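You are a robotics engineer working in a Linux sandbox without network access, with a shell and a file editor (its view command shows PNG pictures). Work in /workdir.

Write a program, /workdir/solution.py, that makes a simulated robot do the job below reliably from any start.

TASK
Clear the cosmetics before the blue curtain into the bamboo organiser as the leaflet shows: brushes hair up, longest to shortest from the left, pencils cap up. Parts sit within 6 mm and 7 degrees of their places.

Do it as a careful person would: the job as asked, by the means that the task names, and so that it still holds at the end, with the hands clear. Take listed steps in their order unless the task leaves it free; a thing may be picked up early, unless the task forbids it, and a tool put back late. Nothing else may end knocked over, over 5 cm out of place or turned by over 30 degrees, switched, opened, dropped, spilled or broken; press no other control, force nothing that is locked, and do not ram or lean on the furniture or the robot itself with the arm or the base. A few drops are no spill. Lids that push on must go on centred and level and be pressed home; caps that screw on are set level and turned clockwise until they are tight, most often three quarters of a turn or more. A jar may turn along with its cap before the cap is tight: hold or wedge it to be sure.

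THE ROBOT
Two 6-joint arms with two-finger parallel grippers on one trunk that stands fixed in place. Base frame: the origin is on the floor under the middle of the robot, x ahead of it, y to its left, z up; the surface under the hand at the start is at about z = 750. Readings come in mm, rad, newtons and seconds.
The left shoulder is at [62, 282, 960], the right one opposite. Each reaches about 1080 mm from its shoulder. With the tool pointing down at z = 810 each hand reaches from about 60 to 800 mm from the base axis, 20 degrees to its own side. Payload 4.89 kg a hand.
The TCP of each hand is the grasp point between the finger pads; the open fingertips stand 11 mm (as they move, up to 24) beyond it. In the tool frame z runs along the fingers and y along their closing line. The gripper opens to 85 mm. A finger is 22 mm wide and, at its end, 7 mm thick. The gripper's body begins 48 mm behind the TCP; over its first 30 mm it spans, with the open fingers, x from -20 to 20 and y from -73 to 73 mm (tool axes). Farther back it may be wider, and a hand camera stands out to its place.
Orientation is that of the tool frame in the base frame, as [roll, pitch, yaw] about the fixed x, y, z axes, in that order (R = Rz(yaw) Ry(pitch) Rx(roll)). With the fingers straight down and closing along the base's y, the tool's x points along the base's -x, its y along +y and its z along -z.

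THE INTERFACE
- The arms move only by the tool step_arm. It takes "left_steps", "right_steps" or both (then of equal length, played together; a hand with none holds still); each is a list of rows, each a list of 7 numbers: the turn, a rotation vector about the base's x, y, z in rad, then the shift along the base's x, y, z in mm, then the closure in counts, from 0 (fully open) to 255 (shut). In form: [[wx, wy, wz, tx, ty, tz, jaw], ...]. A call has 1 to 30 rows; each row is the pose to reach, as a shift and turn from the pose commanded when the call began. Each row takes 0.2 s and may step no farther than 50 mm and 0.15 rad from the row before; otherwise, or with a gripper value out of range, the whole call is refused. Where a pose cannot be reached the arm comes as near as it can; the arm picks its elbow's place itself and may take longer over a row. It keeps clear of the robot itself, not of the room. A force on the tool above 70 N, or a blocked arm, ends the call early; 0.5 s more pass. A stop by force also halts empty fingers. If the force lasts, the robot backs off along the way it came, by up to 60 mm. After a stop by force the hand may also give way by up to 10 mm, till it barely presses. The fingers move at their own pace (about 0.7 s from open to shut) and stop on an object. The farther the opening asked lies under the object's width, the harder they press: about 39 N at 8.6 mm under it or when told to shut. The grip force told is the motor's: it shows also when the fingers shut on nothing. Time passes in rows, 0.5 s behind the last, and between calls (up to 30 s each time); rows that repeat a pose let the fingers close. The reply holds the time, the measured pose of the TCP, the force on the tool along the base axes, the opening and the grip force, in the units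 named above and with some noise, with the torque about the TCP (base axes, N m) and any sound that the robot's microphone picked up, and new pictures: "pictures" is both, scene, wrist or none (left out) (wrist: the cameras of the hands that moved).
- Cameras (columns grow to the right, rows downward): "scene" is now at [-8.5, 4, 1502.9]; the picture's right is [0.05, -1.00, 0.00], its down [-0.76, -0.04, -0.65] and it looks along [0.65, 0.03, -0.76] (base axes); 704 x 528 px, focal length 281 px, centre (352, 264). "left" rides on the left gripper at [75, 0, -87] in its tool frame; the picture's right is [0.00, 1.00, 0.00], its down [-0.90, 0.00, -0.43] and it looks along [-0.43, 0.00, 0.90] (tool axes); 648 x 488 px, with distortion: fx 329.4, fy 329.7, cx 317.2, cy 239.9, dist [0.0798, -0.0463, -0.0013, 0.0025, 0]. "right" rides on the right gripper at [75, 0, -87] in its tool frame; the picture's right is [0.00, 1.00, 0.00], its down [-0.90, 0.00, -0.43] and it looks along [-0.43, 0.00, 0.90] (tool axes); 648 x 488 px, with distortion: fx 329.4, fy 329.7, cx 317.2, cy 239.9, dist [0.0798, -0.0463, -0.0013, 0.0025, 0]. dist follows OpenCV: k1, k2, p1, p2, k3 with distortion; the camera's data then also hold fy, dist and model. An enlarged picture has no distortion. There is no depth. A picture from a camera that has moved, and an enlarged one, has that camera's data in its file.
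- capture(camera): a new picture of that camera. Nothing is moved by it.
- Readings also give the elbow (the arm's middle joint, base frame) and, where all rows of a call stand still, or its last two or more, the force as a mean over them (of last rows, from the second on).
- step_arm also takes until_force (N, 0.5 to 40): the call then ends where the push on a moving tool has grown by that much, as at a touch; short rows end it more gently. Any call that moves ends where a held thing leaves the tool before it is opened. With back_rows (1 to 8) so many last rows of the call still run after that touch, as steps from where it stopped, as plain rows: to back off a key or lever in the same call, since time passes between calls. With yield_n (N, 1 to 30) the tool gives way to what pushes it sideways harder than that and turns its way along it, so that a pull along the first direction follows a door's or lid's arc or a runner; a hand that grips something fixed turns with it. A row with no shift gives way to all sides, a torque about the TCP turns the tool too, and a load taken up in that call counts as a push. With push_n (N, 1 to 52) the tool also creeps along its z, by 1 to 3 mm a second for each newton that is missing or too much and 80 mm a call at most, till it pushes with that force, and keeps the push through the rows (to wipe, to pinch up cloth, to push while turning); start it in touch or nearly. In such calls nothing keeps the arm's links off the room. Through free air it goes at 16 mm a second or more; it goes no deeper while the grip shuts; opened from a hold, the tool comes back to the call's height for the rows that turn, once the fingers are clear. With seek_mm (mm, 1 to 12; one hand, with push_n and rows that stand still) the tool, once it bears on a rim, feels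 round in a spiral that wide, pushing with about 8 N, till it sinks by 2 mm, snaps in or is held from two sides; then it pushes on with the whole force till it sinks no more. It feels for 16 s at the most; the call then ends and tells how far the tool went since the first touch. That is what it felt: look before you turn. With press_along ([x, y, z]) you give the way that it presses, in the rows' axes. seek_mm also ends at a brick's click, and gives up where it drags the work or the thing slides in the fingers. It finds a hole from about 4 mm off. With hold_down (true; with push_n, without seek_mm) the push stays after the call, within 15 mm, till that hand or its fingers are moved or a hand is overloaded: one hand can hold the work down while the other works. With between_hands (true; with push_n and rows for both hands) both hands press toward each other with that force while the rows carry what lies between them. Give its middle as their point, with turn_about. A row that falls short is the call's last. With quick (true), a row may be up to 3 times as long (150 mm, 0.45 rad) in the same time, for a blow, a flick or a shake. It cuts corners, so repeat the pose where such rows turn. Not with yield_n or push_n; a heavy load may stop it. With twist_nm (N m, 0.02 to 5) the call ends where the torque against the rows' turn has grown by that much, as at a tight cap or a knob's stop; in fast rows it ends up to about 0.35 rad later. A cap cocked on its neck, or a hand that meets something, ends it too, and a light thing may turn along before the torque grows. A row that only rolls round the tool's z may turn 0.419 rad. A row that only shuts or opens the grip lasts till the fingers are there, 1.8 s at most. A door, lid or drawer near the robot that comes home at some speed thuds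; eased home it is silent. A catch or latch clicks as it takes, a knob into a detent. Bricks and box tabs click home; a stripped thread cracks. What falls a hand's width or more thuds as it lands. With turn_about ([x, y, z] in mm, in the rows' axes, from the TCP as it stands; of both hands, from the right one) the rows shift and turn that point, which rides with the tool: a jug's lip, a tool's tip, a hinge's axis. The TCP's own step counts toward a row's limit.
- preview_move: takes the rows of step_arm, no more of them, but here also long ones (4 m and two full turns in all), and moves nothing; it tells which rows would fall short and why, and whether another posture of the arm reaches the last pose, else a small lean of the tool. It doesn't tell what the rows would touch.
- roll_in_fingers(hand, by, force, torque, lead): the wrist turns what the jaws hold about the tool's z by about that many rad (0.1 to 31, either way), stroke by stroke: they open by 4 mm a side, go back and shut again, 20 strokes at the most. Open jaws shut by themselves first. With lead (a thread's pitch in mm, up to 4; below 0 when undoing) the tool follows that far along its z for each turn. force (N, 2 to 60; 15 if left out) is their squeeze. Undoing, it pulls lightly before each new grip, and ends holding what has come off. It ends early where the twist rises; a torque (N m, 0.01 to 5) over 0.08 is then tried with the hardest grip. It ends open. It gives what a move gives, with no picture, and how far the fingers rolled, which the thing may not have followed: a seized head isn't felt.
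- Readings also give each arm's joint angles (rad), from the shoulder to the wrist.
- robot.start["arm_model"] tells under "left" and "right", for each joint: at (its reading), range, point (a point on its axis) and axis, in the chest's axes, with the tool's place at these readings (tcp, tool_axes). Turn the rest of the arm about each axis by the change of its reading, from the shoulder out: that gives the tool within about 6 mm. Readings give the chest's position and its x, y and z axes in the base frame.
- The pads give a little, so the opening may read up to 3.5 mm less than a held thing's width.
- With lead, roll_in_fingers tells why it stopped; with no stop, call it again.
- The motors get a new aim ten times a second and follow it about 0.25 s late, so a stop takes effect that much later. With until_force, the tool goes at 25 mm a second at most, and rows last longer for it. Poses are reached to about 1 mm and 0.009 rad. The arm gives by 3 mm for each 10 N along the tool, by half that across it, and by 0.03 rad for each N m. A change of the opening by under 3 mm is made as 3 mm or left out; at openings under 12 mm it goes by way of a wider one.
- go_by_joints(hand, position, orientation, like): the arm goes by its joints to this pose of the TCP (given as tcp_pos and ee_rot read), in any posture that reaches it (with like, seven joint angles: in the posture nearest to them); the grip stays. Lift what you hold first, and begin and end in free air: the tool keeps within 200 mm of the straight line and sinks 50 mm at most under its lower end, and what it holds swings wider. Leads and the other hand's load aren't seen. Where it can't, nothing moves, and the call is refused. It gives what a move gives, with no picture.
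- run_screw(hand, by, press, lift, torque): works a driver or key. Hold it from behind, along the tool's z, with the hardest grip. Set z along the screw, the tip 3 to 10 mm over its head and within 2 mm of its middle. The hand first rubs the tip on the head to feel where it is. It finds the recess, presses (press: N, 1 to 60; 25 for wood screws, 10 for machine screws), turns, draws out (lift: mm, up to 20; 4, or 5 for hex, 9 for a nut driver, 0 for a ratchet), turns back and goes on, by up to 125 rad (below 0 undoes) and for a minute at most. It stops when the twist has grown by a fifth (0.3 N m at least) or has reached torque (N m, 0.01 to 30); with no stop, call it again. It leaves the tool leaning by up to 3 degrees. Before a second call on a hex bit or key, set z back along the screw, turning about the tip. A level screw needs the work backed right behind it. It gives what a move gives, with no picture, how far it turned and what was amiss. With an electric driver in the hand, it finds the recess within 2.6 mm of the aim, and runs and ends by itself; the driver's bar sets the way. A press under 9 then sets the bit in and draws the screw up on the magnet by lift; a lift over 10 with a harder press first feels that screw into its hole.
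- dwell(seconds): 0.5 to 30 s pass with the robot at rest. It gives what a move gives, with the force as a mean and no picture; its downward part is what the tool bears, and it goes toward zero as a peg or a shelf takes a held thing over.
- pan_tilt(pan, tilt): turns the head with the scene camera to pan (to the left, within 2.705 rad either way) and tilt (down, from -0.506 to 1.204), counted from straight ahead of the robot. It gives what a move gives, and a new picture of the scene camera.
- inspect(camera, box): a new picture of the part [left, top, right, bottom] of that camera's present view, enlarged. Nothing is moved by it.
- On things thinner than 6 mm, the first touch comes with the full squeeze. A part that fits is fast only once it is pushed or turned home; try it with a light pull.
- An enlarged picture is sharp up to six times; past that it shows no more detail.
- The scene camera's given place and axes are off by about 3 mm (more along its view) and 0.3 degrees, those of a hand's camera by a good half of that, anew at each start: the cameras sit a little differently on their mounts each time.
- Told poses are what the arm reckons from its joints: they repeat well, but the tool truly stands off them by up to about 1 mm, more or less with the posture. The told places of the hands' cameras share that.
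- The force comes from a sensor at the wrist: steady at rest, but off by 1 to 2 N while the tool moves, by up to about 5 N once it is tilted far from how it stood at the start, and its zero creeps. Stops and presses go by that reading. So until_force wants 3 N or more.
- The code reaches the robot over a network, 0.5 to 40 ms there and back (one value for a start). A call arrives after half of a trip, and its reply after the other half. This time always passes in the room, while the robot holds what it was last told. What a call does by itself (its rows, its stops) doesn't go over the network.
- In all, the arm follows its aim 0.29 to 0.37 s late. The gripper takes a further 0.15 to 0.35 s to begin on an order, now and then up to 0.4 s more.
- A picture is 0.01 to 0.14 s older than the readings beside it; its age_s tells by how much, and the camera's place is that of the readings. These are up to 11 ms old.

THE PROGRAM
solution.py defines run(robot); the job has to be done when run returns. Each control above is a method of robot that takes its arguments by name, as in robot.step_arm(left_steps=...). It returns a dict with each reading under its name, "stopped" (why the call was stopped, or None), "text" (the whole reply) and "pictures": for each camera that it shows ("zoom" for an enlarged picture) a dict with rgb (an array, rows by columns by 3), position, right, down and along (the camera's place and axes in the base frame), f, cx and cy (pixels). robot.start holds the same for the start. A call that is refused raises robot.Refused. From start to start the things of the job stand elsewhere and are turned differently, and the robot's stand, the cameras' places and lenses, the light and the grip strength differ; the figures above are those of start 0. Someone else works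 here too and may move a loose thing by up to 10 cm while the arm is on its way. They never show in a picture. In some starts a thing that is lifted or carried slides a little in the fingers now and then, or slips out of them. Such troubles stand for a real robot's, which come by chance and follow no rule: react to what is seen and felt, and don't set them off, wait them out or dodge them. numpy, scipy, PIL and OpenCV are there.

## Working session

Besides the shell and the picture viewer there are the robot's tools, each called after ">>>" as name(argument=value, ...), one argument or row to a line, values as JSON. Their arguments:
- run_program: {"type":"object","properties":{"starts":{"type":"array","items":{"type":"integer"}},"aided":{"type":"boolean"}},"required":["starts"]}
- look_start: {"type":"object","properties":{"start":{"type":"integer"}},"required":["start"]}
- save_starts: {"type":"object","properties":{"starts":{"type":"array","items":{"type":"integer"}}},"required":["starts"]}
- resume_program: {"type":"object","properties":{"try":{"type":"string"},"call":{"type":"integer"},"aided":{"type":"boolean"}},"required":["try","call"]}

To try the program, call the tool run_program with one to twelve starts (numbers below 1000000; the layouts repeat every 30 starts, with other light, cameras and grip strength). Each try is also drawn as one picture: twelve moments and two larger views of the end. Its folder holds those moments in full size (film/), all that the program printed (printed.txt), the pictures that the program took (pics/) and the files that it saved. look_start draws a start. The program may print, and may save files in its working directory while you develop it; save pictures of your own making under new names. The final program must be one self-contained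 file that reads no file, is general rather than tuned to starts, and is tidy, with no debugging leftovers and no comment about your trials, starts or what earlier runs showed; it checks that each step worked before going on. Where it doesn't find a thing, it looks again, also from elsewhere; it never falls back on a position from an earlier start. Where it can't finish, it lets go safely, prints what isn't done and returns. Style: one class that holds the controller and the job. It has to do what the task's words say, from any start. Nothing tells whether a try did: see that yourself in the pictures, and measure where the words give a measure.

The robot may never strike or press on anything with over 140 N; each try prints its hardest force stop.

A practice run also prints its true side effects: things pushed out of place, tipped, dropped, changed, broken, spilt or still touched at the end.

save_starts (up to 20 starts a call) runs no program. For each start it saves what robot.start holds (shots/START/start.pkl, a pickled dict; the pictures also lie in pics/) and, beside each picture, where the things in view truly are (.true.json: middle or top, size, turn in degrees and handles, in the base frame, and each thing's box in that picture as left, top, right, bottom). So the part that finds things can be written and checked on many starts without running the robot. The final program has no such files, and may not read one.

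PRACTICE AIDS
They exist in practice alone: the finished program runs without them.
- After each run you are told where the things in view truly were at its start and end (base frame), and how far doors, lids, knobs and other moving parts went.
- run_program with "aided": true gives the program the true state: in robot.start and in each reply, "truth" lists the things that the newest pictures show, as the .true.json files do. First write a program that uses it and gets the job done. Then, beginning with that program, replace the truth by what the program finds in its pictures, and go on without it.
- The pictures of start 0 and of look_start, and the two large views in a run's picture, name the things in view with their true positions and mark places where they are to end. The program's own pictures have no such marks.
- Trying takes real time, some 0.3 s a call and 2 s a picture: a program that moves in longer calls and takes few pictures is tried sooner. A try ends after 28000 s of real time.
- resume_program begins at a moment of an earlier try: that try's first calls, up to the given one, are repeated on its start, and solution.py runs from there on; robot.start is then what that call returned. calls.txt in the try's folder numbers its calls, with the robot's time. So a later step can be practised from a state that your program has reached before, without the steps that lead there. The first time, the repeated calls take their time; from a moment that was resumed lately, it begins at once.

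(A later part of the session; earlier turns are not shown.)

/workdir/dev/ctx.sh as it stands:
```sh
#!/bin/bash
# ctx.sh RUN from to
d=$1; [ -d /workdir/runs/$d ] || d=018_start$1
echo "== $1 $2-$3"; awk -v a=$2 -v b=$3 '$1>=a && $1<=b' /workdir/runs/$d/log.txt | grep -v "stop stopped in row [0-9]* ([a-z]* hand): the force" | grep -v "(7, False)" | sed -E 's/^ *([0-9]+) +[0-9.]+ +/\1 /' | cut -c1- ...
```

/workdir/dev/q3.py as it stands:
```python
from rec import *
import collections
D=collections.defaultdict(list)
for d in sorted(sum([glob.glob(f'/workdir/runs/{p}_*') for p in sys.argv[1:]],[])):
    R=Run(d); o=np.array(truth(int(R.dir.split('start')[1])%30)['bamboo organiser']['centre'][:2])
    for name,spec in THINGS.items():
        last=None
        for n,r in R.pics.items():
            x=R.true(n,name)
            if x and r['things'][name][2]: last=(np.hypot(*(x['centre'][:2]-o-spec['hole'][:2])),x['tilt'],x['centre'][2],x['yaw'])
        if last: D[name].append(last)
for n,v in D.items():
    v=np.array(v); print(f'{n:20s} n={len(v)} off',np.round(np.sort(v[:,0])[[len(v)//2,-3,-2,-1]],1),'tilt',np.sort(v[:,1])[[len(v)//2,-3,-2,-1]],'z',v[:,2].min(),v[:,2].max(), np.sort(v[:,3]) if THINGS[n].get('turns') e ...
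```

>>> run_program(
  starts=[150,151,152,153,154,155,156,157,158,159,160,161],
  aided=true,
)

```text
start 150: the program ran to its end; ended at 990 s after 524 calls; force stops 0; side effects: none; picture: runs/025_start150/film.png
truly, at the start (base frame, mm): bamboo organiser middle [562.0, 365.0, 783.0], turned -90.0 degrees; face cream jar middle [696.0, -70.0, 770.0], turned -70.0 degrees; cleansing balm jar middle [698.0, -144.0, 767.0], turned -90.0 degrees; face powder jar middle [676.0, -216.0, 769.0], turned -100.0 degrees; foundation bottle middle [692.0, -18.0, 777.0], turned -84.0 degrees; toner bottle middle [516.0, -398.0, 827.0], turned 160.0 degrees; lotion pump bottle middle [722.0, -418.0, 822.0], turned 101.0 degrees; lip balm middle [599.0, 35.0, 757.0], turned -174.0 degrees; eyeliner pen middle [518.0, -132.0, 754.0], turned -31.0 degrees; eyebrow pencil middle [634.0, 165.0, 755.0], turned 65.0 degrees; lip liner middle [527.0, -12.0, 754.0], turned 178.0 degrees; powder brush middle [601.0, -117.0, 757.0], turned 91.0 degrees; eyeliner brush middle [604.0, 83.0, 753.0], turned -37.0 degrees; eyebrow brush middle [649.0, 19.0, 756.0], turned -85.0 degrees; blush brush middle [665.0, -321.0, 757.0], turned 165.0 degrees; lip brush middle [595.0, -267.0, 753.0], turned 153.0 degrees
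truly, at the end (base frame, mm): bamboo organiser middle [562.0, 365.0, 783.0], turned -90.0 degrees; face cream jar middle [511.0, 487.0, 776.0], turned 0.0 degrees; cleansing balm jar middle [512.0, 396.0, 773.0], turned -89.0 degrees; face powder jar middle [512.0, 309.0, 775.0], turned -60.0 degrees; foundation bottle middle [512.0, 233.0, 783.0], turned -90.0 degrees; toner bottle middle [614.0, 501.0, 833.0], turned -120.0 degrees; lotion pump bottle middle [613.0, 430.0, 828.0], turned -91.0 degrees; lip balm middle [587.0, 360.0, 792.0], turned -180.0 degrees; eyeliner pen middle [587.0, 310.0, 806.0], turned -179.0 degrees; powder brush middle [643.0, 372.0, 847.0], turned -179.0 degrees; eyeliner brush middle [642.0, 338.0, 842.0], turned -170.0 degrees; eyebrow brush middle [638.0, 307.0, 841.0], turned -180.0 degrees; blush brush middle [638.0, 276.0, 837.0], turned -150.0 degrees; lip brush middle [642.0, 243.0, 831.0], turned -150.0 degrees; eyeshadow brush middle [639.0, 216.0, 821.0], turned -169.0 degrees; toner cap middle [614.0, 501.0, 909.0], turned -120.0 degrees
All is in the organiser.
t 990 calls 524

start 151: the program ran to its end; ended at 1051 s after 569 calls; force stops 0; side effects: none; picture: runs/025_start151/film.png
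truly, at the start (base frame, mm): bamboo organiser middle [662.0, 315.0, 783.0], turned -90.0 degrees; face cream jar middle [799.0, -134.0, 770.0], turned -60.0 degrees; cleansing balm jar middle [574.0, -22.0, 767.0], turned -168.0 degrees; face powder jar middle [776.0, -266.0, 769.0], turned -100.0 degrees; foundation bottle middle [792.0, -68.0, 777.0], turned -84.0 degrees; toner bottle middle [839.0, -497.0, 827.0], turned 159.0 degrees; lotion pump bottle middle [693.0, -409.0, 822.0], turned -4.0 degrees; lip balm middle [822.0, 112.0, 757.0], turned -147.0 degrees; eyeliner pen middle [677.0, -213.0, 754.0], turned -47.0 degrees; eyebrow pencil middle [732.0, 112.0, 755.0], turned 58.0 degrees; lip liner middle [671.0, -60.0, 754.0], turned -173.0 degrees; powder brush middle [718.0, -151.0, 757.0], turned 120.0 degrees; eyeliner brush middle [704.0, 33.0, 753.0], turned -37.0 degrees; eyebrow brush middle [749.0, -31.0, 756.0], turned -85.0 degrees; blush brush middle [781.0, -329.0, 757.0], turned 160.0 degrees; lip brush middle [644.0, -305.0, 753.0], turned 160.0 degrees
truly, at the end (base frame, mm): bamboo organiser middle [662.0, 315.0, 783.0], turned -90.0 degrees; face cream jar middle [611.0, 436.0, 776.0], turned -10.0 degrees; cleansing balm jar middle [612.0, 344.0, 773.0], turned -138.0 degrees; face powder jar middle [610.0, 259.0, 775.0], turned -50.0 degrees; foundation bottle middle [612.0, 182.0, 783.0], turned -90.0 degrees; toner bottle middle [714.0, 448.0, 833.0], turned -102.0 degrees; lotion pump bottle middle [715.0, 378.0, 828.0], turned -87.0 degrees; lip balm middle [689.0, 310.0, 792.0], turned -179.0 degrees; eyeliner pen middle [689.0, 260.0, 806.0], turned -179.0 degrees; powder brush middle [744.0, 321.0, 847.0], turned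 180.0 degrees; eyeliner brush middle [742.0, 288.0, 842.0], turned -170.0 degrees; eyebrow brush middle [740.0, 256.0, 841.0], turned 179.0 degrees; blush brush middle [740.0, 226.0, 837.0], turned -140.0 degrees; lip brush middle [740.0, 192.0, 831.0], turned -150.0 degrees; eyeshadow brush middle [740.0, 165.0, 821.0], turned -169.0 degrees; toner cap middle [714.0, 448.0, 909.0], turned -102.0 degrees
All is in the organiser.
t 1051 calls 569 lose lip brush@213

start 152: the program ran to its end; ended at 1310 s after 669 calls; force stops 0; side effects: none; picture: runs/025_start152/film.png
truly, at the start (base frame, mm): bamboo organiser middle [712.0, 265.0, 783.0], turned -90.0 degrees; face cream jar middle [635.0, 5.0, 770.0], turned 2.0 degrees; cleansing balm jar middle [848.0, -243.0, 767.0], turned -90.0 degrees; face powder jar middle [826.0, -316.0, 769.0], turned -100.0 degrees; foundation bottle middle [886.0, -140.0, 777.0], turned 129.0 degrees; toner bottle middle [728.0, -468.0, 827.0], turned -78.0 degrees; lotion pump bottle middle [881.0, -470.0, 822.0], turned 85.0 degrees; lip balm middle [749.0, -65.0, 757.0], turned -174.0 degrees; eyeliner pen middle [655.0, -225.0, 754.0], turned -56.0 degrees; eyebrow pencil middle [802.0, 63.0, 755.0], turned 64.0 degrees; lip liner middle [721.0, -110.0, 754.0], turned -173.0 degrees; powder brush middle [747.0, -200.0, 757.0], turned 122.0 degrees; eyeliner brush middle [754.0, -17.0, 753.0], turned -37.0 degrees; eyebrow brush middle [799.0, -81.0, 756.0], turned -85.0 degrees; blush brush middle [831.0, -378.0, 757.0], turned 160.0 degrees; lip brush middle [706.0, -362.0, 753.0], turned 141.0 degrees
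truly, at the end (base frame, mm): bamboo organiser middle [712.0, 265.0, 783.0], turned -90.0 degrees; face cream jar middle [661.0, 386.0, 776.0], turned 12.0 degrees; cleansing balm jar middle [663.0, 294.0, 773.0], turned -122.0 degrees; face powder jar middle [662.0, 208.0, 775.0], turned -60.0 degrees; foundation bottle middle [662.0, 133.0, 783.0], turned 90.0 degrees; toner bottle middle [765.0, 401.0, 833.0], turned -29.0 degrees; lotion pump bottle middle [762.0, 329.0, 828.0], turned -91.0 degrees; lip balm middle [736.0, 259.0, 792.0], turned 179.0 degrees; eyeliner pen middle [740.0, 210.0, 806.0], turned -180.0 degrees; powder brush middle [793.0, 271.0, 847.0], turned 180.0 degrees; eyeliner brush middle [793.0, 237.0, 842.0], turned -170.0 degrees; eyebrow brush middle [788.0, 207.0, 841.0], turned -180.0 degrees; blush brush middle [788.0, 176.0, 837.0], turned -150.0 degrees; lip brush middle [792.0, 145.0, 831.0], turned -151.0 degrees; eyeshadow brush middle [789.0, 112.0, 821.0], turned -169.0 degrees; face cream jar lid middle [661.0, 386.0, 799.0], turned 12.0 degrees
truly, parts that move: pencil drawer slides from 0 (shut) to 190 (open) mm: 68 at the start, 68 to 68 on the way, 68 at the end; lotion pump slides from 0 (shut) to 9 (open) mm: -0 at the start, -0 to -0 on the way, -0 at the end
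All is in the organiser.
t 1310 calls 669 grasp face powder jar failed@585; grasp face powder jar failed@595

start 153: the program ran to its end; ended at 967 s after 512 calls; force stops 0; side effects: none; picture: runs/025_start153/film.png
truly, at the start (base frame, mm): bamboo organiser middle [651.0, 418.0, 783.0], turned -90.0 degrees; face cream jar middle [796.0, -20.0, 770.0], turned -70.0 degrees; cleansing balm jar middle [798.0, -94.0, 767.0], turned -90.0 degrees; face powder jar middle [626.0, -340.0, 769.0], turned -46.0 degrees; foundation bottle middle [792.0, 32.0, 777.0], turned -84.0 degrees; toner bottle middle [830.0, -376.0, 827.0], turned 156.0 degrees; lotion pump bottle middle [831.0, -289.0, 822.0], turned -90.0 degrees; lip balm middle [699.0, 85.0, 757.0], turned -174.0 degrees; eyeliner pen middle [606.0, -56.0, 754.0], turned -24.0 degrees; eyebrow pencil middle [732.0, 212.0, 755.0], turned 58.0 degrees; lip liner middle [650.0, 41.0, 754.0], turned -180.0 degrees; powder brush middle [698.0, -55.0, 757.0], turned 122.0 degrees; eyeliner brush middle [704.0, 133.0, 753.0], turned -37.0 degrees; eyebrow brush middle [749.0, 69.0, 756.0], turned -85.0 degrees; blush brush middle [742.0, -197.0, 757.0], turned 158.0 degrees; lip brush middle [676.0, -216.0, 753.0], turned 169.0 degrees
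truly, at the end (base frame, mm): bamboo organiser middle [651.0, 418.0, 783.0], turned -90.0 degrees; face cream jar middle [601.0, 540.0, 776.0], turned -10.0 degrees; cleansing balm jar middle [601.0, 449.0, 773.0], turned -121.0 degrees; face powder jar middle [602.0, 362.0, 775.0], turned 14.0 degrees; foundation bottle middle [600.0, 286.0, 783.0], turned -90.0 degrees; toner bottle middle [704.0, 551.0, 833.0], turned -154.0 degrees; lotion pump bottle middle [703.0, 481.0, 828.0], turned -88.0 degrees; lip balm middle [678.0, 412.0, 792.0], turned -180.0 degrees; eyeliner pen middle [678.0, 364.0, 806.0], turned -180.0 degrees; powder brush middle [733.0, 424.0, 847.0], turned -180.0 degrees; eyeliner brush middle [732.0, 389.0, 842.0], turned -180.0 degrees; eyebrow brush middle [729.0, 360.0, 841.0], turned -170.0 degrees; blush brush middle [729.0, 330.0, 837.0], turned -150.0 degrees; lip brush middle [727.0, 295.0, 831.0], turned -150.0 degrees; eyeshadow brush middle [730.0, 267.0, 821.0], turned -170.0 degrees; toner cap middle [704.0, 551.0, 909.0], turned -154.0 degrees
All is in the organiser.
t 967 calls 512

start 154: the program ran to its end; ended at 1036 s after 552 calls; force stops 0; side effects: none; picture: runs/025_start154/film.png
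truly, at the start (base frame, mm): bamboo organiser middle [612.0, 265.0, 783.0], turned -90.0 degrees; face cream jar middle [745.0, -170.0, 770.0], turned -70.0 degrees; cleansing balm jar middle [748.0, -244.0, 767.0], turned -90.0 degrees; face powder jar middle [726.0, -316.0, 769.0], turned -100.0 degrees; foundation bottle middle [742.0, -118.0, 777.0], turned -84.0 degrees; toner bottle middle [570.0, -468.0, 827.0], turned -139.0 degrees; lotion pump bottle middle [743.0, -480.0, 822.0], turned -71.0 degrees; lip balm middle [549.0, -18.0, 757.0], turned 152.0 degrees; eyeliner pen middle [569.0, -261.0, 754.0], turned -33.0 degrees; eyebrow pencil middle [682.0, 62.0, 755.0], turned 58.0 degrees; lip liner middle [621.0, -110.0, 754.0], turned -173.0 degrees; powder brush middle [643.0, -210.0, 757.0], turned 110.0 degrees; eyeliner brush middle [654.0, -17.0, 753.0], turned -37.0 degrees; eyebrow brush middle [699.0, -81.0, 756.0], turned -85.0 degrees; blush brush middle [731.0, -384.0, 757.0], turned 159.0 degrees; lip brush middle [579.0, -364.0, 753.0], turned 169.0 degrees
truly, at the end (base frame, mm): bamboo organiser middle [612.0, 265.0, 783.0], turned -90.0 degrees; face cream jar middle [562.0, 386.0, 776.0], turned -3.0 degrees; cleansing balm jar middle [563.0, 295.0, 773.0], turned 5.0 degrees; face powder jar middle [561.0, 208.0, 775.0], turned -40.0 degrees; foundation bottle middle [562.0, 133.0, 783.0], turned -91.0 degrees; toner bottle middle [665.0, 400.0, 833.0], turned -70.0 degrees; lotion pump bottle middle [665.0, 329.0, 828.0], turned -91.0 degrees; lip balm middle [639.0, 260.0, 792.0], turned -180.0 degrees; eyeliner pen middle [638.0, 210.0, 806.0], turned 180.0 degrees; powder brush middle [693.0, 271.0, 847.0], turned 180.0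 degrees; eyeliner brush middle [687.0, 234.0, 842.0], turned -172.0 degrees; eyebrow brush middle [689.0, 206.0, 841.0], turned -80.0 degrees; blush brush middle [690.0, 175.0, 837.0], turned -151.0 degrees; lip brush middle [692.0, 144.0, 831.0], turned -150.0 degrees; eyeshadow brush middle [687.0, 113.0, 820.0], turned -169.0 degrees; toner cap middle [665.0, 400.0, 909.0], turned -70.0 degrees
truly, parts that move: lotion pump slides from 0 (shut) to 9 (open) mm: -0 at the start, -0 to -0 on the way, -0 at the end; pencil drawer slides from 0 (shut) to 190 (open) mm: 68 at the start, 68 to 68 on the way, 68 at the end
All is in the organiser.
t 1036 calls 552 insert face cream jar failed@438; lose face cream jar@439; insert foundation bottle failed@512

start 155: the program ran to its end; ended at 1034 s after 546 calls; force stops 0; side effects: none; picture: runs/025_start155/film.png
truly, at the start (base frame, mm): bamboo organiser middle [662.0, 315.0, 783.0], turned -90.0 degrees; face cream jar middle [796.0, -120.0, 770.0], turned -70.0 degrees; cleansing balm jar middle [798.0, -193.0, 767.0], turned -90.0 degrees; face powder jar middle [706.0, -444.0, 769.0], turned 108.0 degrees; foundation bottle middle [792.0, -67.0, 777.0], turned -84.0 degrees; toner bottle middle [845.0, -487.0, 827.0], turned -83.0 degrees; lotion pump bottle middle [831.0, -388.0, 822.0], turned -90.0 degrees; lip balm middle [699.0, -15.0, 757.0], turned -174.0 degrees; eyeliner pen middle [607.0, -199.0, 754.0], turned -19.0 degrees; eyebrow pencil middle [732.0, 112.0, 755.0], turned 58.0 degrees; lip liner middle [671.0, -55.0, 754.0], turned 178.0 degrees; powder brush middle [686.0, -171.0, 757.0], turned 114.0 degrees; eyeliner brush middle [704.0, 33.0, 753.0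], turned -37.0 degrees; eyebrow brush middle [749.0, -31.0, 756.0], turned -85.0 degrees; blush brush middle [781.0, -328.0, 757.0], turned 160.0 degrees; lip brush middle [687.0, -337.0, 753.0], turned 173.0 degrees
truly, at the end (base frame, mm): bamboo organiser middle [662.0, 315.0, 783.0], turned -90.0 degrees; face cream jar middle [611.0, 437.0, 776.0], turned 0.0 degrees; cleansing balm jar middle [611.0, 345.0, 773.0], turned -36.0 degrees; face powder jar middle [612.0, 258.0, 775.0], turned 147.0 degrees; foundation bottle middle [612.0, 183.0, 783.0], turned -90.0 degrees; toner bottle middle [715.0, 449.0, 833.0], turned -32.0 degrees; lotion pump bottle middle [715.0, 380.0, 828.0], turned -89.0 degrees; lip balm middle [689.0, 311.0, 792.0], turned 180.0 degrees; eyeliner pen middle [689.0, 261.0, 806.0], turned -180.0 degrees; powder brush middle [744.0, 320.0, 847.0], turned 180.0 degrees; eyeliner brush middle [742.0, 288.0, 842.0], turned -160.0 degrees; eyebrow brush middle [739.0, 257.0, 841.0], turned -179.0 degrees; blush brush middle [739.0, 226.0, 837.0], turned -150.0 degrees; lip brush middle [737.0, 192.0, 831.0], turned -150.0 degrees; eyeshadow brush middle [737.0, 163.0, 820.0], turned -171.0 degrees; toner cap middle [715.0, 449.0, 909.0], turned -32.0 degrees
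All is in the organiser.
t 1034 calls 546

start 156: the program ran to its end; ended at 1031 s after 552 calls; force stops 0; side effects: none; picture: runs/025_start156/film.png
truly, at the start (base frame, mm): bamboo organiser middle [712.0, 415.0, 783.0], turned -90.0 degrees; face cream jar middle [846.0, -20.0, 770.0], turned -70.0 degrees; cleansing balm jar middle [848.0, -94.0, 767.0], turned -90.0 degrees; face powder jar middle [826.0, -166.0, 769.0], turned -100.0 degrees; foundation bottle middle [842.0, 32.0, 777.0], turned -84.0 degrees; toner bottle middle [818.0, -329.0, 827.0], turned 110.0 degrees; lotion pump bottle middle [690.0, -311.0, 822.0], turned 72.0 degrees; lip balm middle [653.0, 169.0, 757.0], turned -159.0 degrees; eyeliner pen middle [659.0, -122.0, 754.0], turned -25.0 degrees; eyebrow pencil middle [851.0, 229.0, 755.0], turned 86.0 degrees; lip liner middle [685.0, 41.0, 754.0], turned 179.0 degrees; powder brush middle [739.0, -75.0, 757.0], turned 113.0 degrees; eyeliner brush middle [754.0, 133.0, 753.0], turned -37.0 degrees; eyebrow brush middle [799.0, 69.0, 756.0], turned -85.0 degrees; blush brush middle [831.0, -229.0, 757.0], turned 160.0 degrees; lip brush middle [761.0, -226.0, 753.0], turned 153.0 degrees
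truly, at the end (base frame, mm): bamboo organiser middle [712.0, 415.0, 783.0], turned -90.0 degrees; face cream jar middle [661.0, 537.0, 776.0], turned -11.0 degrees; cleansing balm jar middle [661.0, 445.0, 773.0], turned 4.0 degrees; face powder jar middle [662.0, 360.0, 775.0], turned -60.0 degrees; foundation bottle middle [662.0, 283.0, 783.0], turned -90.0 degrees; toner bottle middle [764.0, 551.0, 833.0], turned -141.0 degrees; lotion pump bottle middle [764.0, 479.0, 828.0], turned -86.0 degrees; lip balm middle [737.0, 409.0, 792.0], turned 78.0 degrees; eyeliner pen middle [737.0, 360.0, 806.0], turned 180.0 degrees; powder brush middle [793.0, 421.0, 847.0], turned 180.0 degrees; eyeliner brush middle [793.0, 386.0, 842.0], turned -171.0 degrees; eyebrow brush middle [787.0, 357.0, 841.0], turned -170.0 degrees; blush brush middle [788.0, 326.0, 837.0], turned -150.0 degrees; lip brush middle [786.0, 295.0, 831.0], turned -151.0 degrees; eyeshadow brush middle [791.0, 262.0, 821.0], turned -180.0 degrees; face cream jar lid middle [661.0, 537.0, 799.0], turned -11.0 degrees
All is in the organiser.
t 1031 calls 552 insert lip balm failed@304; lose lip balm@305

start 157: the program ran to its end; ended at 952 s after 505 calls; force stops 0; side effects: none; picture: runs/025_start157/film.png
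truly, at the start (base frame, mm): bamboo organiser middle [612.0, 365.0, 783.0], turned -90.0 degrees; face cream jar middle [771.0, -82.0, 770.0], turned -77.0 degrees; cleansing balm jar middle [763.0, -155.0, 767.0], turned -97.0 degrees; face powder jar middle [523.0, -234.0, 769.0], turned 179.0 degrees; foundation bottle middle [742.0, -18.0, 777.0], turned -84.0 degrees; toner bottle middle [767.0, -439.0, 827.0], turned -97.0 degrees; lotion pump bottle middle [782.0, -344.0, 822.0], turned -91.0 degrees; lip balm middle [649.0, 35.0, 757.0], turned -174.0 degrees; eyeliner pen middle [555.0, -145.0, 754.0], turned -24.0 degrees; eyebrow pencil middle [722.0, 169.0, 755.0], turned 74.0 degrees; lip liner middle [621.0, -10.0, 754.0], turned -173.0 degrees; powder brush middle [648.0, -113.0, 757.0], turned 116.0 degrees; eyeliner brush middle [654.0, 83.0, 753.0], turned -37.0 degrees; eyebrow brush middle [699.0, 19.0, 756.0], turned -85.0 degrees; blush brush middle [698.0, -263.0, 757.0], turned 166.0 degrees; lip brush middle [645.0, -267.0, 753.0], turned 158.0 degrees
truly, at the end (base frame, mm): bamboo organiser middle [612.0, 365.0, 783.0], turned -90.0 degrees; face cream jar middle [562.0, 486.0, 776.0], turned -118.0 degrees; cleansing balm jar middle [563.0, 395.0, 773.0], turned -62.0 degrees; face powder jar middle [561.0, 307.0, 775.0], turned -141.0 degrees; foundation bottle middle [561.0, 232.0, 783.0], turned -90.0 degrees; toner bottle middle [663.0, 499.0, 833.0], turned -48.0 degrees; lotion pump bottle middle [665.0, 428.0, 828.0], turned -89.0 degrees; lip balm middle [638.0, 360.0, 792.0], turned 180.0 degrees; eyeliner pen middle [638.0, 310.0, 806.0], turned -180.0 degrees; powder brush middle [693.0, 371.0, 847.0], turned -180.0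 degrees; eyeliner brush middle [693.0, 338.0, 842.0], turned -170.0 degrees; eyebrow brush middle [689.0, 306.0, 841.0], turned -180.0 degrees; blush brush middle [690.0, 276.0, 837.0], turned -140.0 degrees; lip brush middle [689.0, 241.0, 831.0], turned -140.0 degrees; eyeshadow brush middle [687.0, 212.0, 820.0], turned -172.0 degrees; toner cap middle [663.0, 499.0, 909.0], turned -48.0 degrees
All is in the organiser.
t 952 calls 505

start 158: the program ran to its end; ended at 972 s after 538 calls; force stops 0; side effects: none; picture: runs/025_start158/film.png
truly, at the start (base frame, mm): bamboo organiser middle [612.0, 365.0, 783.0], turned -90.0 degrees; face cream jar middle [746.0, -70.0, 770.0], turned -70.0 degrees; cleansing balm jar middle [748.0, -144.0, 767.0], turned -90.0 degrees; face powder jar middle [726.0, -216.0, 769.0], turned -100.0 degrees; foundation bottle middle [742.0, -18.0, 777.0], turned -84.0 degrees; toner bottle middle [566.0, -374.0, 827.0], turned 80.0 degrees; lotion pump bottle middle [759.0, -376.0, 822.0], turned -113.0 degrees; lip balm middle [577.0, 52.0, 757.0], turned -174.0 degrees; eyeliner pen middle [588.0, -130.0, 754.0], turned -19.0 degrees; eyebrow pencil middle [682.0, 162.0, 755.0], turned 58.0 degrees; lip liner middle [621.0, -10.0, 754.0], turned -173.0 degrees; powder brush middle [668.0, -101.0, 757.0], turned 120.0 degrees; eyeliner brush middle [654.0, 83.0, 753.0], turned -37.0 degrees; eyebrow brush middle [699.0, 19.0, 756.0], turned -85.0 degrees; blush brush middle [731.0, -279.0, 757.0], turned 160.0 degrees; lip brush middle [590.0, -279.0, 753.0], turned 179.0 degrees
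truly, at the end (base frame, mm): bamboo organiser middle [612.0, 365.0, 783.0], turned -90.0 degrees; face cream jar middle [560.0, 487.0, 776.0], turned -11.0 degrees; cleansing balm jar middle [563.0, 394.0, 773.0], turned -151.0 degrees; face powder jar middle [561.0, 308.0, 775.0], turned -60.0 degrees; foundation bottle middle [562.0, 232.0, 783.0], turned -90.0 degrees; toner bottle middle [663.0, 499.0, 833.0], turned 130.0 degrees; lotion pump bottle middle [665.0, 430.0, 828.0], turned -90.0 degrees; lip balm middle [638.0, 360.0, 792.0], turned -180.0 degrees; eyeliner pen middle [639.0, 310.0, 806.0], turned -180.0 degrees; powder brush middle [694.0, 370.0, 847.0], turned 180.0 degrees; eyeliner brush middle [693.0, 339.0, 842.0], turned -170.0 degrees; eyebrow brush middle [689.0, 307.0, 841.0], turned 180.0 degrees; blush brush middle [688.0, 277.0, 837.0], turned -140.0 degrees; lip brush middle [688.0, 242.0, 831.0], turned -150.0 degrees; eyeshadow brush middle [687.0, 213.0, 820.0], turned -171.0 degrees; toner cap middle [663.0, 499.0, 909.0], turned 130.0 degrees
truly, parts that move: lotion pump slides from 0 (shut) to 9 (open) mm: -0 at the start, -0 to -0 on the way, -0 at the end
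All is in the organiser.
t 972 calls 538 insert lip liner failed@331; lose lip liner@332; insert lotion pump bottle failed@406; insert lotion pump bottle failed@425; lose lotion pump bottle@433

start 159: the program ran to its end; ended at 1061 s after 558 calls; force stops 0; side effects: none; picture: runs/025_start159/film.png
truly, at the start (base frame, mm): bamboo organiser middle [662.0, 465.0, 783.0], turned -90.0 degrees; face cream jar middle [773.0, -5.0, 770.0], turned -87.0 degrees; cleansing balm jar middle [669.0, -288.0, 767.0], turned 83.0 degrees; face powder jar middle [776.0, -116.0, 769.0], turned -100.0 degrees; foundation bottle middle [809.0, 77.0, 777.0], turned -75.0 degrees; toner bottle middle [838.0, -359.0, 827.0], turned -92.0 degrees; lotion pump bottle middle [831.0, -239.0, 822.0], turned -90.0 degrees; lip balm middle [626.0, 157.0, 757.0], turned -150.0 degrees; eyeliner pen middle [631.0, -82.0, 754.0], turned -32.0 degrees; eyebrow pencil middle [767.0, 264.0, 755.0], turned 62.0 degrees; lip liner middle [635.0, 95.0, 754.0], turned 178.0 degrees; powder brush middle [697.0, -16.0, 757.0], turned 110.0 degrees; eyeliner brush middle [704.0, 183.0, 753.0], turned -37.0 degrees; eyebrow brush middle [749.0, 119.0, 756.0], turned -85.0 degrees; blush brush middle [781.0, -179.0, 757.0], turned 160.0 degrees; lip brush middle [703.0, -172.0, 753.0], turned 157.0 degrees
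truly, at the end (base frame, mm): bamboo organiser middle [662.0, 465.0, 783.0], turned -90.0 degrees; face cream jar middle [611.0, 587.0, 776.0], turned -67.0 degrees; cleansing balm jar middle [612.0, 495.0, 773.0], turned 121.0 degrees; face powder jar middle [612.0, 409.0, 775.0], turned -60.0 degrees; foundation bottle middle [612.0, 332.0, 783.0], turned -90.0 degrees; toner bottle middle [714.0, 599.0, 833.0], turned -12.0 degrees; lotion pump bottle middle [715.0, 530.0, 828.0], turned -88.0 degrees; lip balm middle [687.0, 459.0, 792.0], turned -180.0 degrees; eyeliner pen middle [688.0, 409.0, 806.0], turned 179.0 degrees; powder brush middle [744.0, 470.0, 847.0], turned 180.0 degrees; eyeliner brush middle [742.0, 436.0, 842.0], turned -171.0 degrees; eyebrow brush middle [738.0, 406.0, 841.0], turned -170.0 degrees; blush brush middle [739.0, 376.0, 837.0], turned -140.0 degrees; lip brush middle [738.0, 341.0, 831.0], turned -139.0 degrees; eyeshadow brush middle [740.0, 312.0, 821.0], turned -170.0 degrees; lotion pump middle [717.0, 530.0, 913.0], slid to -0.0 (shut 0.0, open 9.0)
truly, parts that move: lotion pump slides from 0 (shut) to 9 (open) mm: -0 at the start, -0 to -0 on the way, -0 at the end
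All is in the organiser.
t 1061 calls 558

start 160: the program ran to its end; ended at 1050 s after 555 calls; force stops 0; side effects: none; picture: runs/025_start160/film.png
truly, at the start (base frame, mm): bamboo organiser middle [662.0, 365.0, 783.0], turned -90.0 degrees; face cream jar middle [571.0, -57.0, 770.0], turned 5.0 degrees; cleansing balm jar middle [806.0, -94.0, 767.0], turned -93.0 degrees; face powder jar middle [685.0, -381.0, 769.0], turned -115.0 degrees; foundation bottle middle [808.0, -18.0, 777.0], turned -85.0 degrees; toner bottle middle [834.0, -445.0, 827.0], turned -109.0 degrees; lotion pump bottle middle [838.0, -342.0, 822.0], turned -87.0 degrees; lip balm middle [699.0, 35.0, 757.0], turned -174.0 degrees; eyeliner pen middle [630.0, -163.0, 754.0], turned -36.0 degrees; eyebrow pencil middle [732.0, 162.0, 755.0], turned 58.0 degrees; lip liner middle [671.0, -10.0, 754.0], turned -173.0 degrees; powder brush middle [716.0, -116.0, 757.0], turned 120.0 degrees; eyeliner brush middle [704.0, 83.0, 753.0], turned -37.0 degrees; eyebrow brush middle [749.0, 19.0, 756.0], turned -85.0 degrees; blush brush middle [758.0, -267.0, 757.0], turned 165.0 degrees; lip brush middle [690.0, -263.0, 753.0], turned 151.0 degrees
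truly, at the end (base frame, mm): bamboo organiser middle [662.0, 365.0, 783.0], turned -90.0 degrees; face cream jar middle [612.0, 487.0, 776.0], turned 16.0 degrees; cleansing balm jar middle [613.0, 395.0, 773.0], turned -88.0 degrees; face powder jar middle [611.0, 307.0, 775.0], turned -55.0 degrees; foundation bottle middle [611.0, 232.0, 783.0], turned -90.0 degrees; toner bottle middle [715.0, 498.0, 833.0], turned -59.0 degrees; lotion pump bottle middle [714.0, 428.0, 828.0], turned -89.0 degrees; lip balm middle [688.0, 359.0, 792.0], turned 180.0 degrees; eyeliner pen middle [689.0, 309.0, 806.0], turned 179.0 degrees; powder brush middle [744.0, 371.0, 847.0], turned -180.0 degrees; eyeliner brush middle [743.0, 340.0, 842.0], turned -171.0 degrees; eyebrow brush middle [739.0, 306.0, 841.0], turned 180.0 degrees; blush brush middle [739.0, 276.0, 837.0], turned -150.0 degrees; lip brush middle [736.0, 243.0, 831.0], turned -150.0 degrees; eyeshadow brush middle [736.0, 213.0, 820.0], turned -179.0 degrees; toner cap middle [715.0, 498.0, 909.0], turned -59.0 degrees
All is in the organiser.
t 1050 calls 555

start 161: the program ran to its end; ended at 1050 s after 551 calls; force stops 0; side effects: none; picture: runs/025_start161/film.png
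truly, at the start (base frame, mm): bamboo organiser middle [612.0, 315.0, 783.0], turned -90.0 degrees; face cream jar middle [768.0, -124.0, 770.0], turned -79.0 degrees; cleansing balm jar middle [759.0, -197.0, 767.0], turned -99.0 degrees; face powder jar middle [560.0, -452.0, 769.0], turned 148.0 degrees; foundation bottle middle [742.0, -68.0, 777.0], turned -84.0 degrees; toner bottle middle [690.0, -459.0, 827.0], turned 169.0 degrees; lotion pump bottle middle [781.0, -389.0, 822.0], turned -90.0 degrees; lip balm middle [615.0, -14.0, 757.0], turned 179.0 degrees; eyeliner pen middle [571.0, -157.0, 754.0], turned -59.0 degrees; eyebrow pencil middle [682.0, 112.0, 755.0], turned 58.0 degrees; lip liner middle [594.0, -55.0, 754.0], turned 180.0 degrees; powder brush middle [656.0, -154.0, 757.0], turned 119.0 degrees; eyeliner brush middle [654.0, 33.0, 753.0], turned -37.0 degrees; eyebrow brush middle [699.0, -31.0, 756.0], turned -85.0 degrees; blush brush middle [711.0, -309.0, 757.0], turned 158.0 degrees; lip brush middle [594.0, -325.0, 753.0], turned 130.0 degrees
truly, at the end (base frame, mm): bamboo organiser middle [612.0, 315.0, 783.0], turned -90.0 degrees; face cream jar middle [562.0, 436.0, 776.0], turned -69.0 degrees; cleansing balm jar middle [562.0, 345.0, 773.0], turned -59.0 degrees; face powder jar middle [562.0, 259.0, 775.0], turned -132.0 degrees; foundation bottle middle [562.0, 183.0, 783.0], turned -90.0 degrees; toner bottle middle [665.0, 449.0, 833.0], turned -141.0 degrees; lotion pump bottle middle [663.0, 379.0, 828.0], turned -87.0 degrees; lip balm middle [639.0, 309.0, 792.0], turned -180.0 degrees; eyeliner pen middle [639.0, 260.0, 806.0], turned 179.0 degrees; powder brush middle [693.0, 321.0, 847.0], turned -180.0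 degrees; eyeliner brush middle [686.0, 292.0, 842.0], turned -171.0 degrees; eyebrow brush middle [688.0, 257.0, 841.0], turned 180.0 degrees; blush brush middle [689.0, 226.0, 837.0], turned -149.0 degrees; lip brush middle [690.0, 195.0, 831.0], turned -150.0 degrees; eyeshadow brush middle [686.0, 163.0, 820.0], turned 180.0 degrees; toner cap middle [665.0, 449.0, 909.0], turned -141.0 degrees
All is in the organiser.
t 1050 calls 551
```

```bash
cd /workdir/dev; export OMP_NUM_THREADS=1 OPENBLAS_NUM_THREADS=1; python3 q3.py 025 | cut -c1-170; cd ..; grep -h "LEAN powder" runs/025_*/log.txt | cut -c1-120; dev/ctx.sh 025_start156 292 335 150
```

```text
powder brush         n=12 off [5.1 5.4 5.4 5.4] tilt [2. 2. 2. 3.] z 847.0 847.0 
eyeliner brush       n=12 off [4.1 4.5 4.5 5. ] tilt [3. 4. 4. 4.] z 842.0 842.0 
eyebrow brush        n=12 off [1.  1.4 1.4 2. ] tilt [0. 0. 0. 0.] z 841.0 841.0 
blush brush          n=12 off [1.  1.4 1.4 1.4] tilt [0. 0. 0. 0.] z 837.0 837.0 
lip brush            n=12 off [3.2 3.6 4.  4.1] tilt [4. 4. 4. 4.] z 831.0 831.0 
lip balm             n=12 off [1.4 1.4 1.4 2.2] tilt [0. 0. 0. 0.] z 792.0 792.0 [-180. -180. -180. -180. -180. -180. -179.   78.  179.  180.  180.  180.]
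eyeliner pen         n=12 off [1.  1.4 1.4 2. ] tilt [0. 0. 0. 0.] z 806.0 806.0 
eyebrow pencil       n=12 off [1.  1.4 1.4 2. ] tilt [0. 0. 0. 0.] z 795.0 795.0 
lip liner            n=12 off [1.  1.4 1.4 2. ] tilt [0. 0. 0. 0.] z 798.0 798.0 
toner bottle         n=12 off [1.4 2.  2.  2.2] tilt [0. 0. 0. 0.] z 833.0 833.0 
lotion pump bottle   n=12 off [1.4 1.4 1.4 2. ] tilt [0. 0. 0. 0.] z 828.0 828.0 [-91. -91. -91. -90. -89. -89. -89. -88. -88. -87. -87. -86.]
face cream jar       n=12 off [1.  1.4 1.4 2. ] tilt [0. 0. 0. 0.] z 776.0 776.0 
cleansing balm jar   n=12 off [1.  1.  1.4 1.4] tilt [0. 0. 0. 0.] z 773.0 773.0 
face powder jar      n=12 off [1.1 1.8 1.8 2.1] tilt [0. 0. 0. 0.] z 775.0 775.0 
foundation bottle    n=12 off [0.5 1.1 1.1 1.1] tilt [0. 0. 0. 0.] z 783.0 783.0 [-91. -90. -90. -90. -90. -90. -90. -90. -90. -90. -90.  90.]
eyeshadow brush      n=4 off [2.2 2.2 2.2 2.8] tilt [4. 2. 4. 4.] z 820.0 821.0 
  86  119.5 LEAN powder brush est 5.4 [ 0.  -5.4] c [-0.3 -7.2] true 6 [ 1.1 -7.2]
 102  149.0 LEAN powder brush est 1.5 [1.5 0.2] c [3.7 2.6] true 2 [5.1 2.8]
 108  164.4 LEAN powder brush est 2.2 [2.2 0.3] c [4.5 1.9] true 2 [4.2 2. ]
 100  148.6 LEAN powder brush est 9.5 [-9.3 -1.9] c [-9.4 -1.4] true 8 [-7.7  3.4]
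 116  179.7 LEAN powder brush est 3.1 [3.1 0.5] c [5.  1.1] true 3 [5.3 1.4]
 132  210.4 LEAN powder brush est 1.4 [1.3 0.5] c [3.7 2.1] true 1 [4.3 2.4]
  82  117.6 LEAN powder brush est 2.2 [ 2.1 -0.2] c [4.9 2.1] true 2 [4.4 1.8]
 100  145.2 LEAN powder brush est 1.7 [1.7 0.2] c [4.2 1.9] true 2 [3.7 2.7]
 108  162.7 LEAN powder brush est 2.4 [ 2.3 -0.5] c [4.7 0.8] true 2 [5.  1.1]
 100  145.5 LEAN powder brush est 2.6 [2.6 0.1] c [4.9 1.6] true 2 [6.1 1.8]
 116  174.5 LEAN powder brush est 2.8 [2.6 0.9] c [5.  1.4] true 3 [6.1 1.8]
 132  204.8 LEAN powder brush est 1.1 [1.  0.6] c [4.4 1.5] true 1 [5.1 1.8]
  85  119.2 LEAN powder brush est 1.5 [1.5 0.1] c [4.5 1.6] true 1 [3.7 2.1]
  85  113.6 LEAN powder brush est 1.9 [ 1.9 -0.3] c [4.5 1.2] true 2 [5.2 1.2]
  93  141.9 LEAN powder brush est 8.9 [-8.9  0.5] c [-7.5  1.9] true 8 [-7.1  1.6]
 109  173.0 LEAN powder brush est 3.0 [3.  0.3] c [5.6 1.8] true 3 [5.9 2.6]
 125  202.8 LEAN powder brush est 2.0 [ 2.  -0.2] c [5.1 1.4] true 2 [5.9 1.6]
 101  151.5 LEAN powder brush est 2.6 [2.6 0.2] c [4.3 1.4] true 2 [4.7 2. ]
 117  180.8 LEAN powder brush est 2.2 [ 2.2 -0.1] c [4.8 2.1] true 2 [4.7 2. ]
 112  169.4 LEAN powder brush est 1.7 [ 1.7 -0.1] c [4.6 1.8] true 1 [3.9 1.9]
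== 025_start156 292-335
293 fit_leaning eyeshadow brush  d [ 0.  -2.1 -0. ] score 0.71 share 1.00 
293 WITHDRAW eyeshadow brush None w 15.6 24.7
293 PLAN lip balm -> ('lip balm', 'left', 'room 8.0 gap 24', array([683. , 184.6, 777.2,  25.4, -28.5,  -0. ]), None) 0.1s
296 fit_resting lip balm (8, False) d [-0.  -0.3 -0. ] score 0.88 share 1.00 true-est [-1.8 -1.3  0. ] tilt 90 yaw -155.0
297 fit_resting lip balm (1.5, False) d [-0.  -0.4 -0.1] score 0.83 share 1.00 true-est [-1.8 -0.9  0. ] tilt 90 yaw -155.0
300 feel (4.5, 4.0) False left to go [ 0.3  0.  -0. ] F [-0.7 -0.2 -0.4]
301 feel (0.8,) True left to go [ 0.3 -0.2  2.9] F [-1.1 -0.5  0.2]
303 GRASP lip balm True w 13.7 24.7
304 stop stopped in row 5 (left hand): the held thing left the tool; the comman [] [683.8 250.  835.5] [ 0.  -0.2 -0.5] 0.0
304 INSERT lip balm False w 0.0 24.7
305 LOSE lip balm
305 LAY_DOWN lip balm None w 0.0 24.7
305 PUT_ASIDE lip balm None w 0.0 24.7
309 search 1 found ['lip balm'] missing []
311 fit_resting lip balm (8, True) d [ 0.   0.7 -0.5] score 0.88 share 1.00 true-est [-1.3 -1.8  0. ] tilt 90 yaw 119.0
312 fit_resting lip balm (1.5, False) d [ 0.  -0.5  0.2] score 0.63 share 1.00 true-est [-1.7 -1.5  0. ] tilt 90 yaw 119.0
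312 cap_evidence lip balm 3.63
312 SURVEY  None w 85.1 24.7
312 PLAN lip balm -> ('lip balm', 'left', 'room 6.6 gap 24', array([672.6, 212.4, 777.2,  29. , -28.5,   0. ]), None) 0.1s
314 fit_resting lip balm (8, False) d [0.  0.9 0.1] score 0.84 share 1.00 true-est [-1.3 -2.4  0. ] tilt 90 yaw 119.0
315 fit_resting lip balm (1.5, False) d [-0.  -0.6 -0.3] score 0.71 share 1.00 true-est [-1.4 -1.7  0. ] tilt 90 yaw 119.0
318 feel (4.5, 4.0) False left to go [-0.3 -0.  -0.8] F [-0.5 -0.5 -0.2]
319 feel (0.8,) True left to go [0.  0.1 3.1] F [-1.1 -0.4  0.6]
321 GRASP lip balm True w 14.4 24.7
323 organiser [-0.9 -0.7  0. ] yaw 0.3 sup 0.70 [710.  414.5  -0.3]
325 feel (1.2, 4.0) False left to go [-0.4  0.  -0.6] F [0.8 1.4 3.1]
326 feel (4.0, 7.0) False left to go [0.7 0.  0.3] F [0.5 1.1 3.9]
327 feel (0.8, 3.0) True left to go [-0.4  0.   7.8] F [0.3 1.1 4.7]
328 RELEASE lip balm foot [-0.6 -0.1 -0.2] lean [0.2 0.1]
328 INSERT lip balm True w 20.9 24.7
330 fit_leaning lip balm  d [ 0. -1. -0.] score 0.61 share 1.00 true-est [-0.  -0.3 -2.2] tilt 0 yaw 78.0
330 WITHDRAW lip balm None w 20.9 24.7
330 PLAN eyeliner pen -> ('eyeliner pen', 'left', 'room 8.0 gap 18', array([ 648.2, -117.8,  774.9,  -20.7,    0. ,    0. ]), array([680.9,  95. , 754
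333 fit_resting eyeliner pen (8, False) d [-0.  -0.1 -0. ] score 0.60 share 1.00 true-est [ 3.6 -1.6 -0.2] tilt 90 yaw -25.0
334 fit_resting eyeliner pen (1.5, False) d [-0.   0.3 -0.3] score 0.62 share 1.00 true-est [ 3.4 -1.2 -0.2] tilt 90 yaw -25.0
```

```bash
cd /workdir; dev/ctx.sh 025_start158 392 462 150 | grep -v "fit_resting .* (1.5\|(7, F"
```

```text
== 025_start158 392-462
393 LAY_DOWN lotion pump bottle None w 64.5 24.9
395 fit_resting lotion pump bottle (8, True) d [ 0.7 -1.2  0. ] score 0.70 share 1.00 true-est [  1.2   0.  -10.5] tilt 0 yaw -119.0
396 nozzle_turn lotion pump bottle -0.018
396 PLAN lotion pump bottle -> ('lotion pump bottle', 'left', 'room 8.0 gap 64', array([576.9,  42.8, 841. ,   0. ,  59.8,   0. ]), None) 0.0s
398 fit_resting lotion pump bottle (8, False) d [ 0.  -0.3  0. ] score 0.55 share 0.63 true-est [  1.    0.5 -10.5] tilt 0 yaw -119.0
401 feel (4.5, 4.0) False left to go [-0.4 -0.2 -0.1] F [ 0.3 -1.1  1.9]
402 GRASP lotion pump bottle True w 49.2 24.9
405 organiser [-0.1 -0.5  0. ] yaw -0.6 sup 0.45 [611.8 364.2  -0.1]
406 not at left [-0.3 -0.2  5.7] [659.3 426.2 892.9  29.6  59.8   0. ]
406 INSERT lotion pump bottle False w 49.2 24.9
409 feel (2.5, 4.0) True left to go [-0.1 -0.1 17. ] F [ 1.  -1.2  2.2]
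412 LAY_DOWN lotion pump bottle None w 64.5 24.9
412 PUT_ASIDE lotion pump bottle None w 64.5 24.9
414 fit_resting lotion pump bottle (8, True) d [-9.2 -8.7  0. ] score 0.31 share 1.00 true-est [-11.6   0.5 -10.5] tilt 0 yaw -115.0
414 fit_resting lotion pump bottle (8, True) d [-9.8 -5.8  0. ] score 0.70 share 1.00 true-est [ -0.2   0.6 -10.5] tilt 0 yaw -115.0
414 fit_resting lotion pump bottle (8, True) d [-0.3  0.   0. ] score 0.70 share 1.00 true-est [  0.1   0.5 -10.5] tilt 0 yaw -115.0
415 nozzle_turn lotion pump bottle 0.056
415 PLAN lotion pump bottle -> ('lotion pump bottle', 'left', 'room 8.0 gap 64', array([553. ,  41.2, 841. ,   0. ,  59.8,   0. ]), None) 0.0s
417 fit_resting lotion pump bottle (8, False) d [-2.1 -0.8  0. ] score 0.58 share 0.63 true-est [  2.    0.6 -10.5] tilt 0 yaw -115.0
420 feel (4.5, 4.0) False left to go [0.1 0.  0. ] F [ 0.5 -1.2  1.8]
421 GRASP lotion pump bottle True w 49.2 24.9
424 organiser [ 0.1 -0.4  0. ] yaw -0.0 sup 0.65 [611.9 364.3  -0.1]
425 not at left [-0.3 -0.2  6.3] [659.1 426.6 892.9  25.4  59.8   0. ]
425 INSERT lotion pump bottle False w 49.2 24.9
428 feel (2.5, 4.0) True left to go [ 0.   0.  18.2] F [ 1.1 -1.   1.5]
431 LAY_DOWN lotion pump bottle None w 63.6 24.9
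431 PUT_ASIDE lotion pump bottle None w 63.6 24.9
433 fit_resting lotion pump bottle (8, True) d [ 1.1 -1.2  0. ] score 0.28 share 1.00 true-est [-29.1   3.2 -10.5] tilt 0 yaw -120.0
433 LOSE lotion pump bottle
439 search 1 found ['lotion pump bottle'] missing []
441 fit_resting lotion pump bottle (8, True) d [-1.9  0.7  0. ] score 0.69 share 1.00 true-est [  0.8   0.1 -10.5] tilt 0 yaw -120.0
442 nozzle_turn lotion pump bottle -0.557
442 SURVEY  None w 85.2 24.9
442 PLAN lotion pump bottle -> ('lotion pump bottle', 'left', 'room 8.0 gap 64', array([547.5,  45.4, 841. ,   0. ,  59.8,   0. ]), None) 0.0s
444 fit_resting lotion pump bottle (8, False) d [-0.7 -0.4  0. ] score 0.57 share 0.63 true-est [  1.    0.6 -10.5] tilt 0 yaw -120.0
447 feel (4.5, 4.0) False left to go [-0.8 -0.3 -0.1] F [ 0.6 -0.5  1.6]
448 GRASP lotion pump bottle True w 49.2 24.9
451 organiser [ 0.1 -0.8  0. ] yaw -1.3 sup 0.63 [611.9 363.9  -0.1]
453 feel (1.2, 4.0) False left to go [-0.   0.6 -0. ] F [0.5 0.2 0.7]
454 feel (4.0, 7.0) False left to go [-0.1 -0.2  0.3] F [0.5 0.5 0.4]
455 feel (0.8, 3.0) True left to go [-0.4 -0.3  8.2] F [ 0.7 -0.2  2.3]
456 RELEASE lotion pump bottle foot [-0.3  0.2  0.2] lean [-0.1 -0.3]
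456 INSERT lotion pump bottle True w 58.5 24.9
458 fit_resting lotion pump bottle (2.5, False) d [ 1.4  1.3 -0. ] score 0.57 share 1.00 true-est [ -0.1   0.3 -10.4] tilt 0 yaw -90.0
458 fit_leaning lotion pump bottle  d [ 1.4  1.3 -0. ] score 0.57 share 1.00 true-est [ -0.1   0.3 -10.4] tilt 0 yaw -90.0
460 fit_resting lotion pump bottle (8, True) d [-0.9 -0.7  0. ] score 0.66 share 1.00 true-est [  0.7   1.  -10.4] tilt 0 yaw -90.0
461 nozzle_turn lotion pump bottle 0.005
461 WITHDRAW lotion pump bottle None w 85.2 24.9
461 PLAN face cream jar -> ('face cream jar', 'left', 'room 7.0 gap 85', array([745.9, -71.5, 790. , -49.7,  -0. ,   0. ]), None) 0.1s
```

```bash
cd /workdir; export OMP_NUM_THREADS=1 OPENBLAS_NUM_THREADS=1; sed -n '402,412p;421,428p;448,453p' runs/025_start158/calls.txt | cut -c1-220; cat dev/rec.py | tail -25; python3 dev/rec.py runs/025_start158 398 405 424 451
```

```text
402 706.5 s step_arm
403 712.1 s step_arm
404 716.7 s step_arm
405 716.7 s capture
406 717.8 s step_arm
407 723.3 s step_arm
408 727.1 s step_arm
409 728.1 s step_arm
410 728.9 s step_arm
411 730.1 s step_arm
412 731.3 s step_arm
421 747.7 s step_arm
422 753.2 s step_arm
423 757.8 s step_arm
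424 757.9 s capture
425 758.9 s step_arm
426 764.5 s step_arm
427 768.2 s step_arm
428 769.3 s step_arm
448 798.1 s step_arm
449 803.7 s step_arm
450 807.9 s step_arm
451 807.9 s capture
452 809.0 s step_arm
453 812.8 s step_arm
        s.files=dict(zip(calls,sorted(glob.glob(s.dir+'/pics/*.png'),key=lambda f:int(os.path.basename(f).split('_')[0]))[3:]))
    def file(s,n): return s.files[n]
    def job(s,r):
        r=s.pics[r] if not isinstance(r,dict) else r
        class R: start=r['readings']
        j=Tidier(R); j.site,j.home,j.mount=r['site'],r['home'],r['mount']
        for t in j.things: t.pose,t.held,t.stowed,t.measured=r['things'][t.name]
        j.by={t.name:t for t in j.things}; return j
    def view(s,n):
        j=s.job(n); return j,j.prepared(s.pics[n]['camera'],load(s.file(n)))
    def im(s,n,g=.65,k=1):
        im=gam(load(s.file(n))['rgb'],g)[:,:,::-1].copy()
        return im if k==1 else cv2.resize(im,None,fx=k,fy=k,interpolation=cv2.INTER_CUBIC)
    def fits(s,n): return [r for r in s.rec if r.get('pic')==n and r['kind'].startswith('fit')]
    def show(s,n,k=1,only=None):
        j,v=s.view(n); im=s.im(n,k=k)
        for r in s.fits(n):
            if only and r['name']!=only or r['kind']=='fit_resting' and r['args'][1]==3 and not only: continue
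            draw(im,v,j.by[r['name']],r['out'][0],(0,255,255),k)
        cv2.putText(im,str(n),(4,16),0,.55,(255,255,255)); return im
    def true(s,n,name):
        T=s.pics[n]['truth']; T=T.get('things') if isinstance(T,dict) else T
        return next((x for x in T or [] if x['name']==name),None)
if __name__=='__main__':
    R=Run(sys.argv[1]); ns=[int(a) for a in sys.argv[2:]]; mont([R.show(n) for n in ns],'/workdir/pics/a.png',min(3,len(ns)))
```

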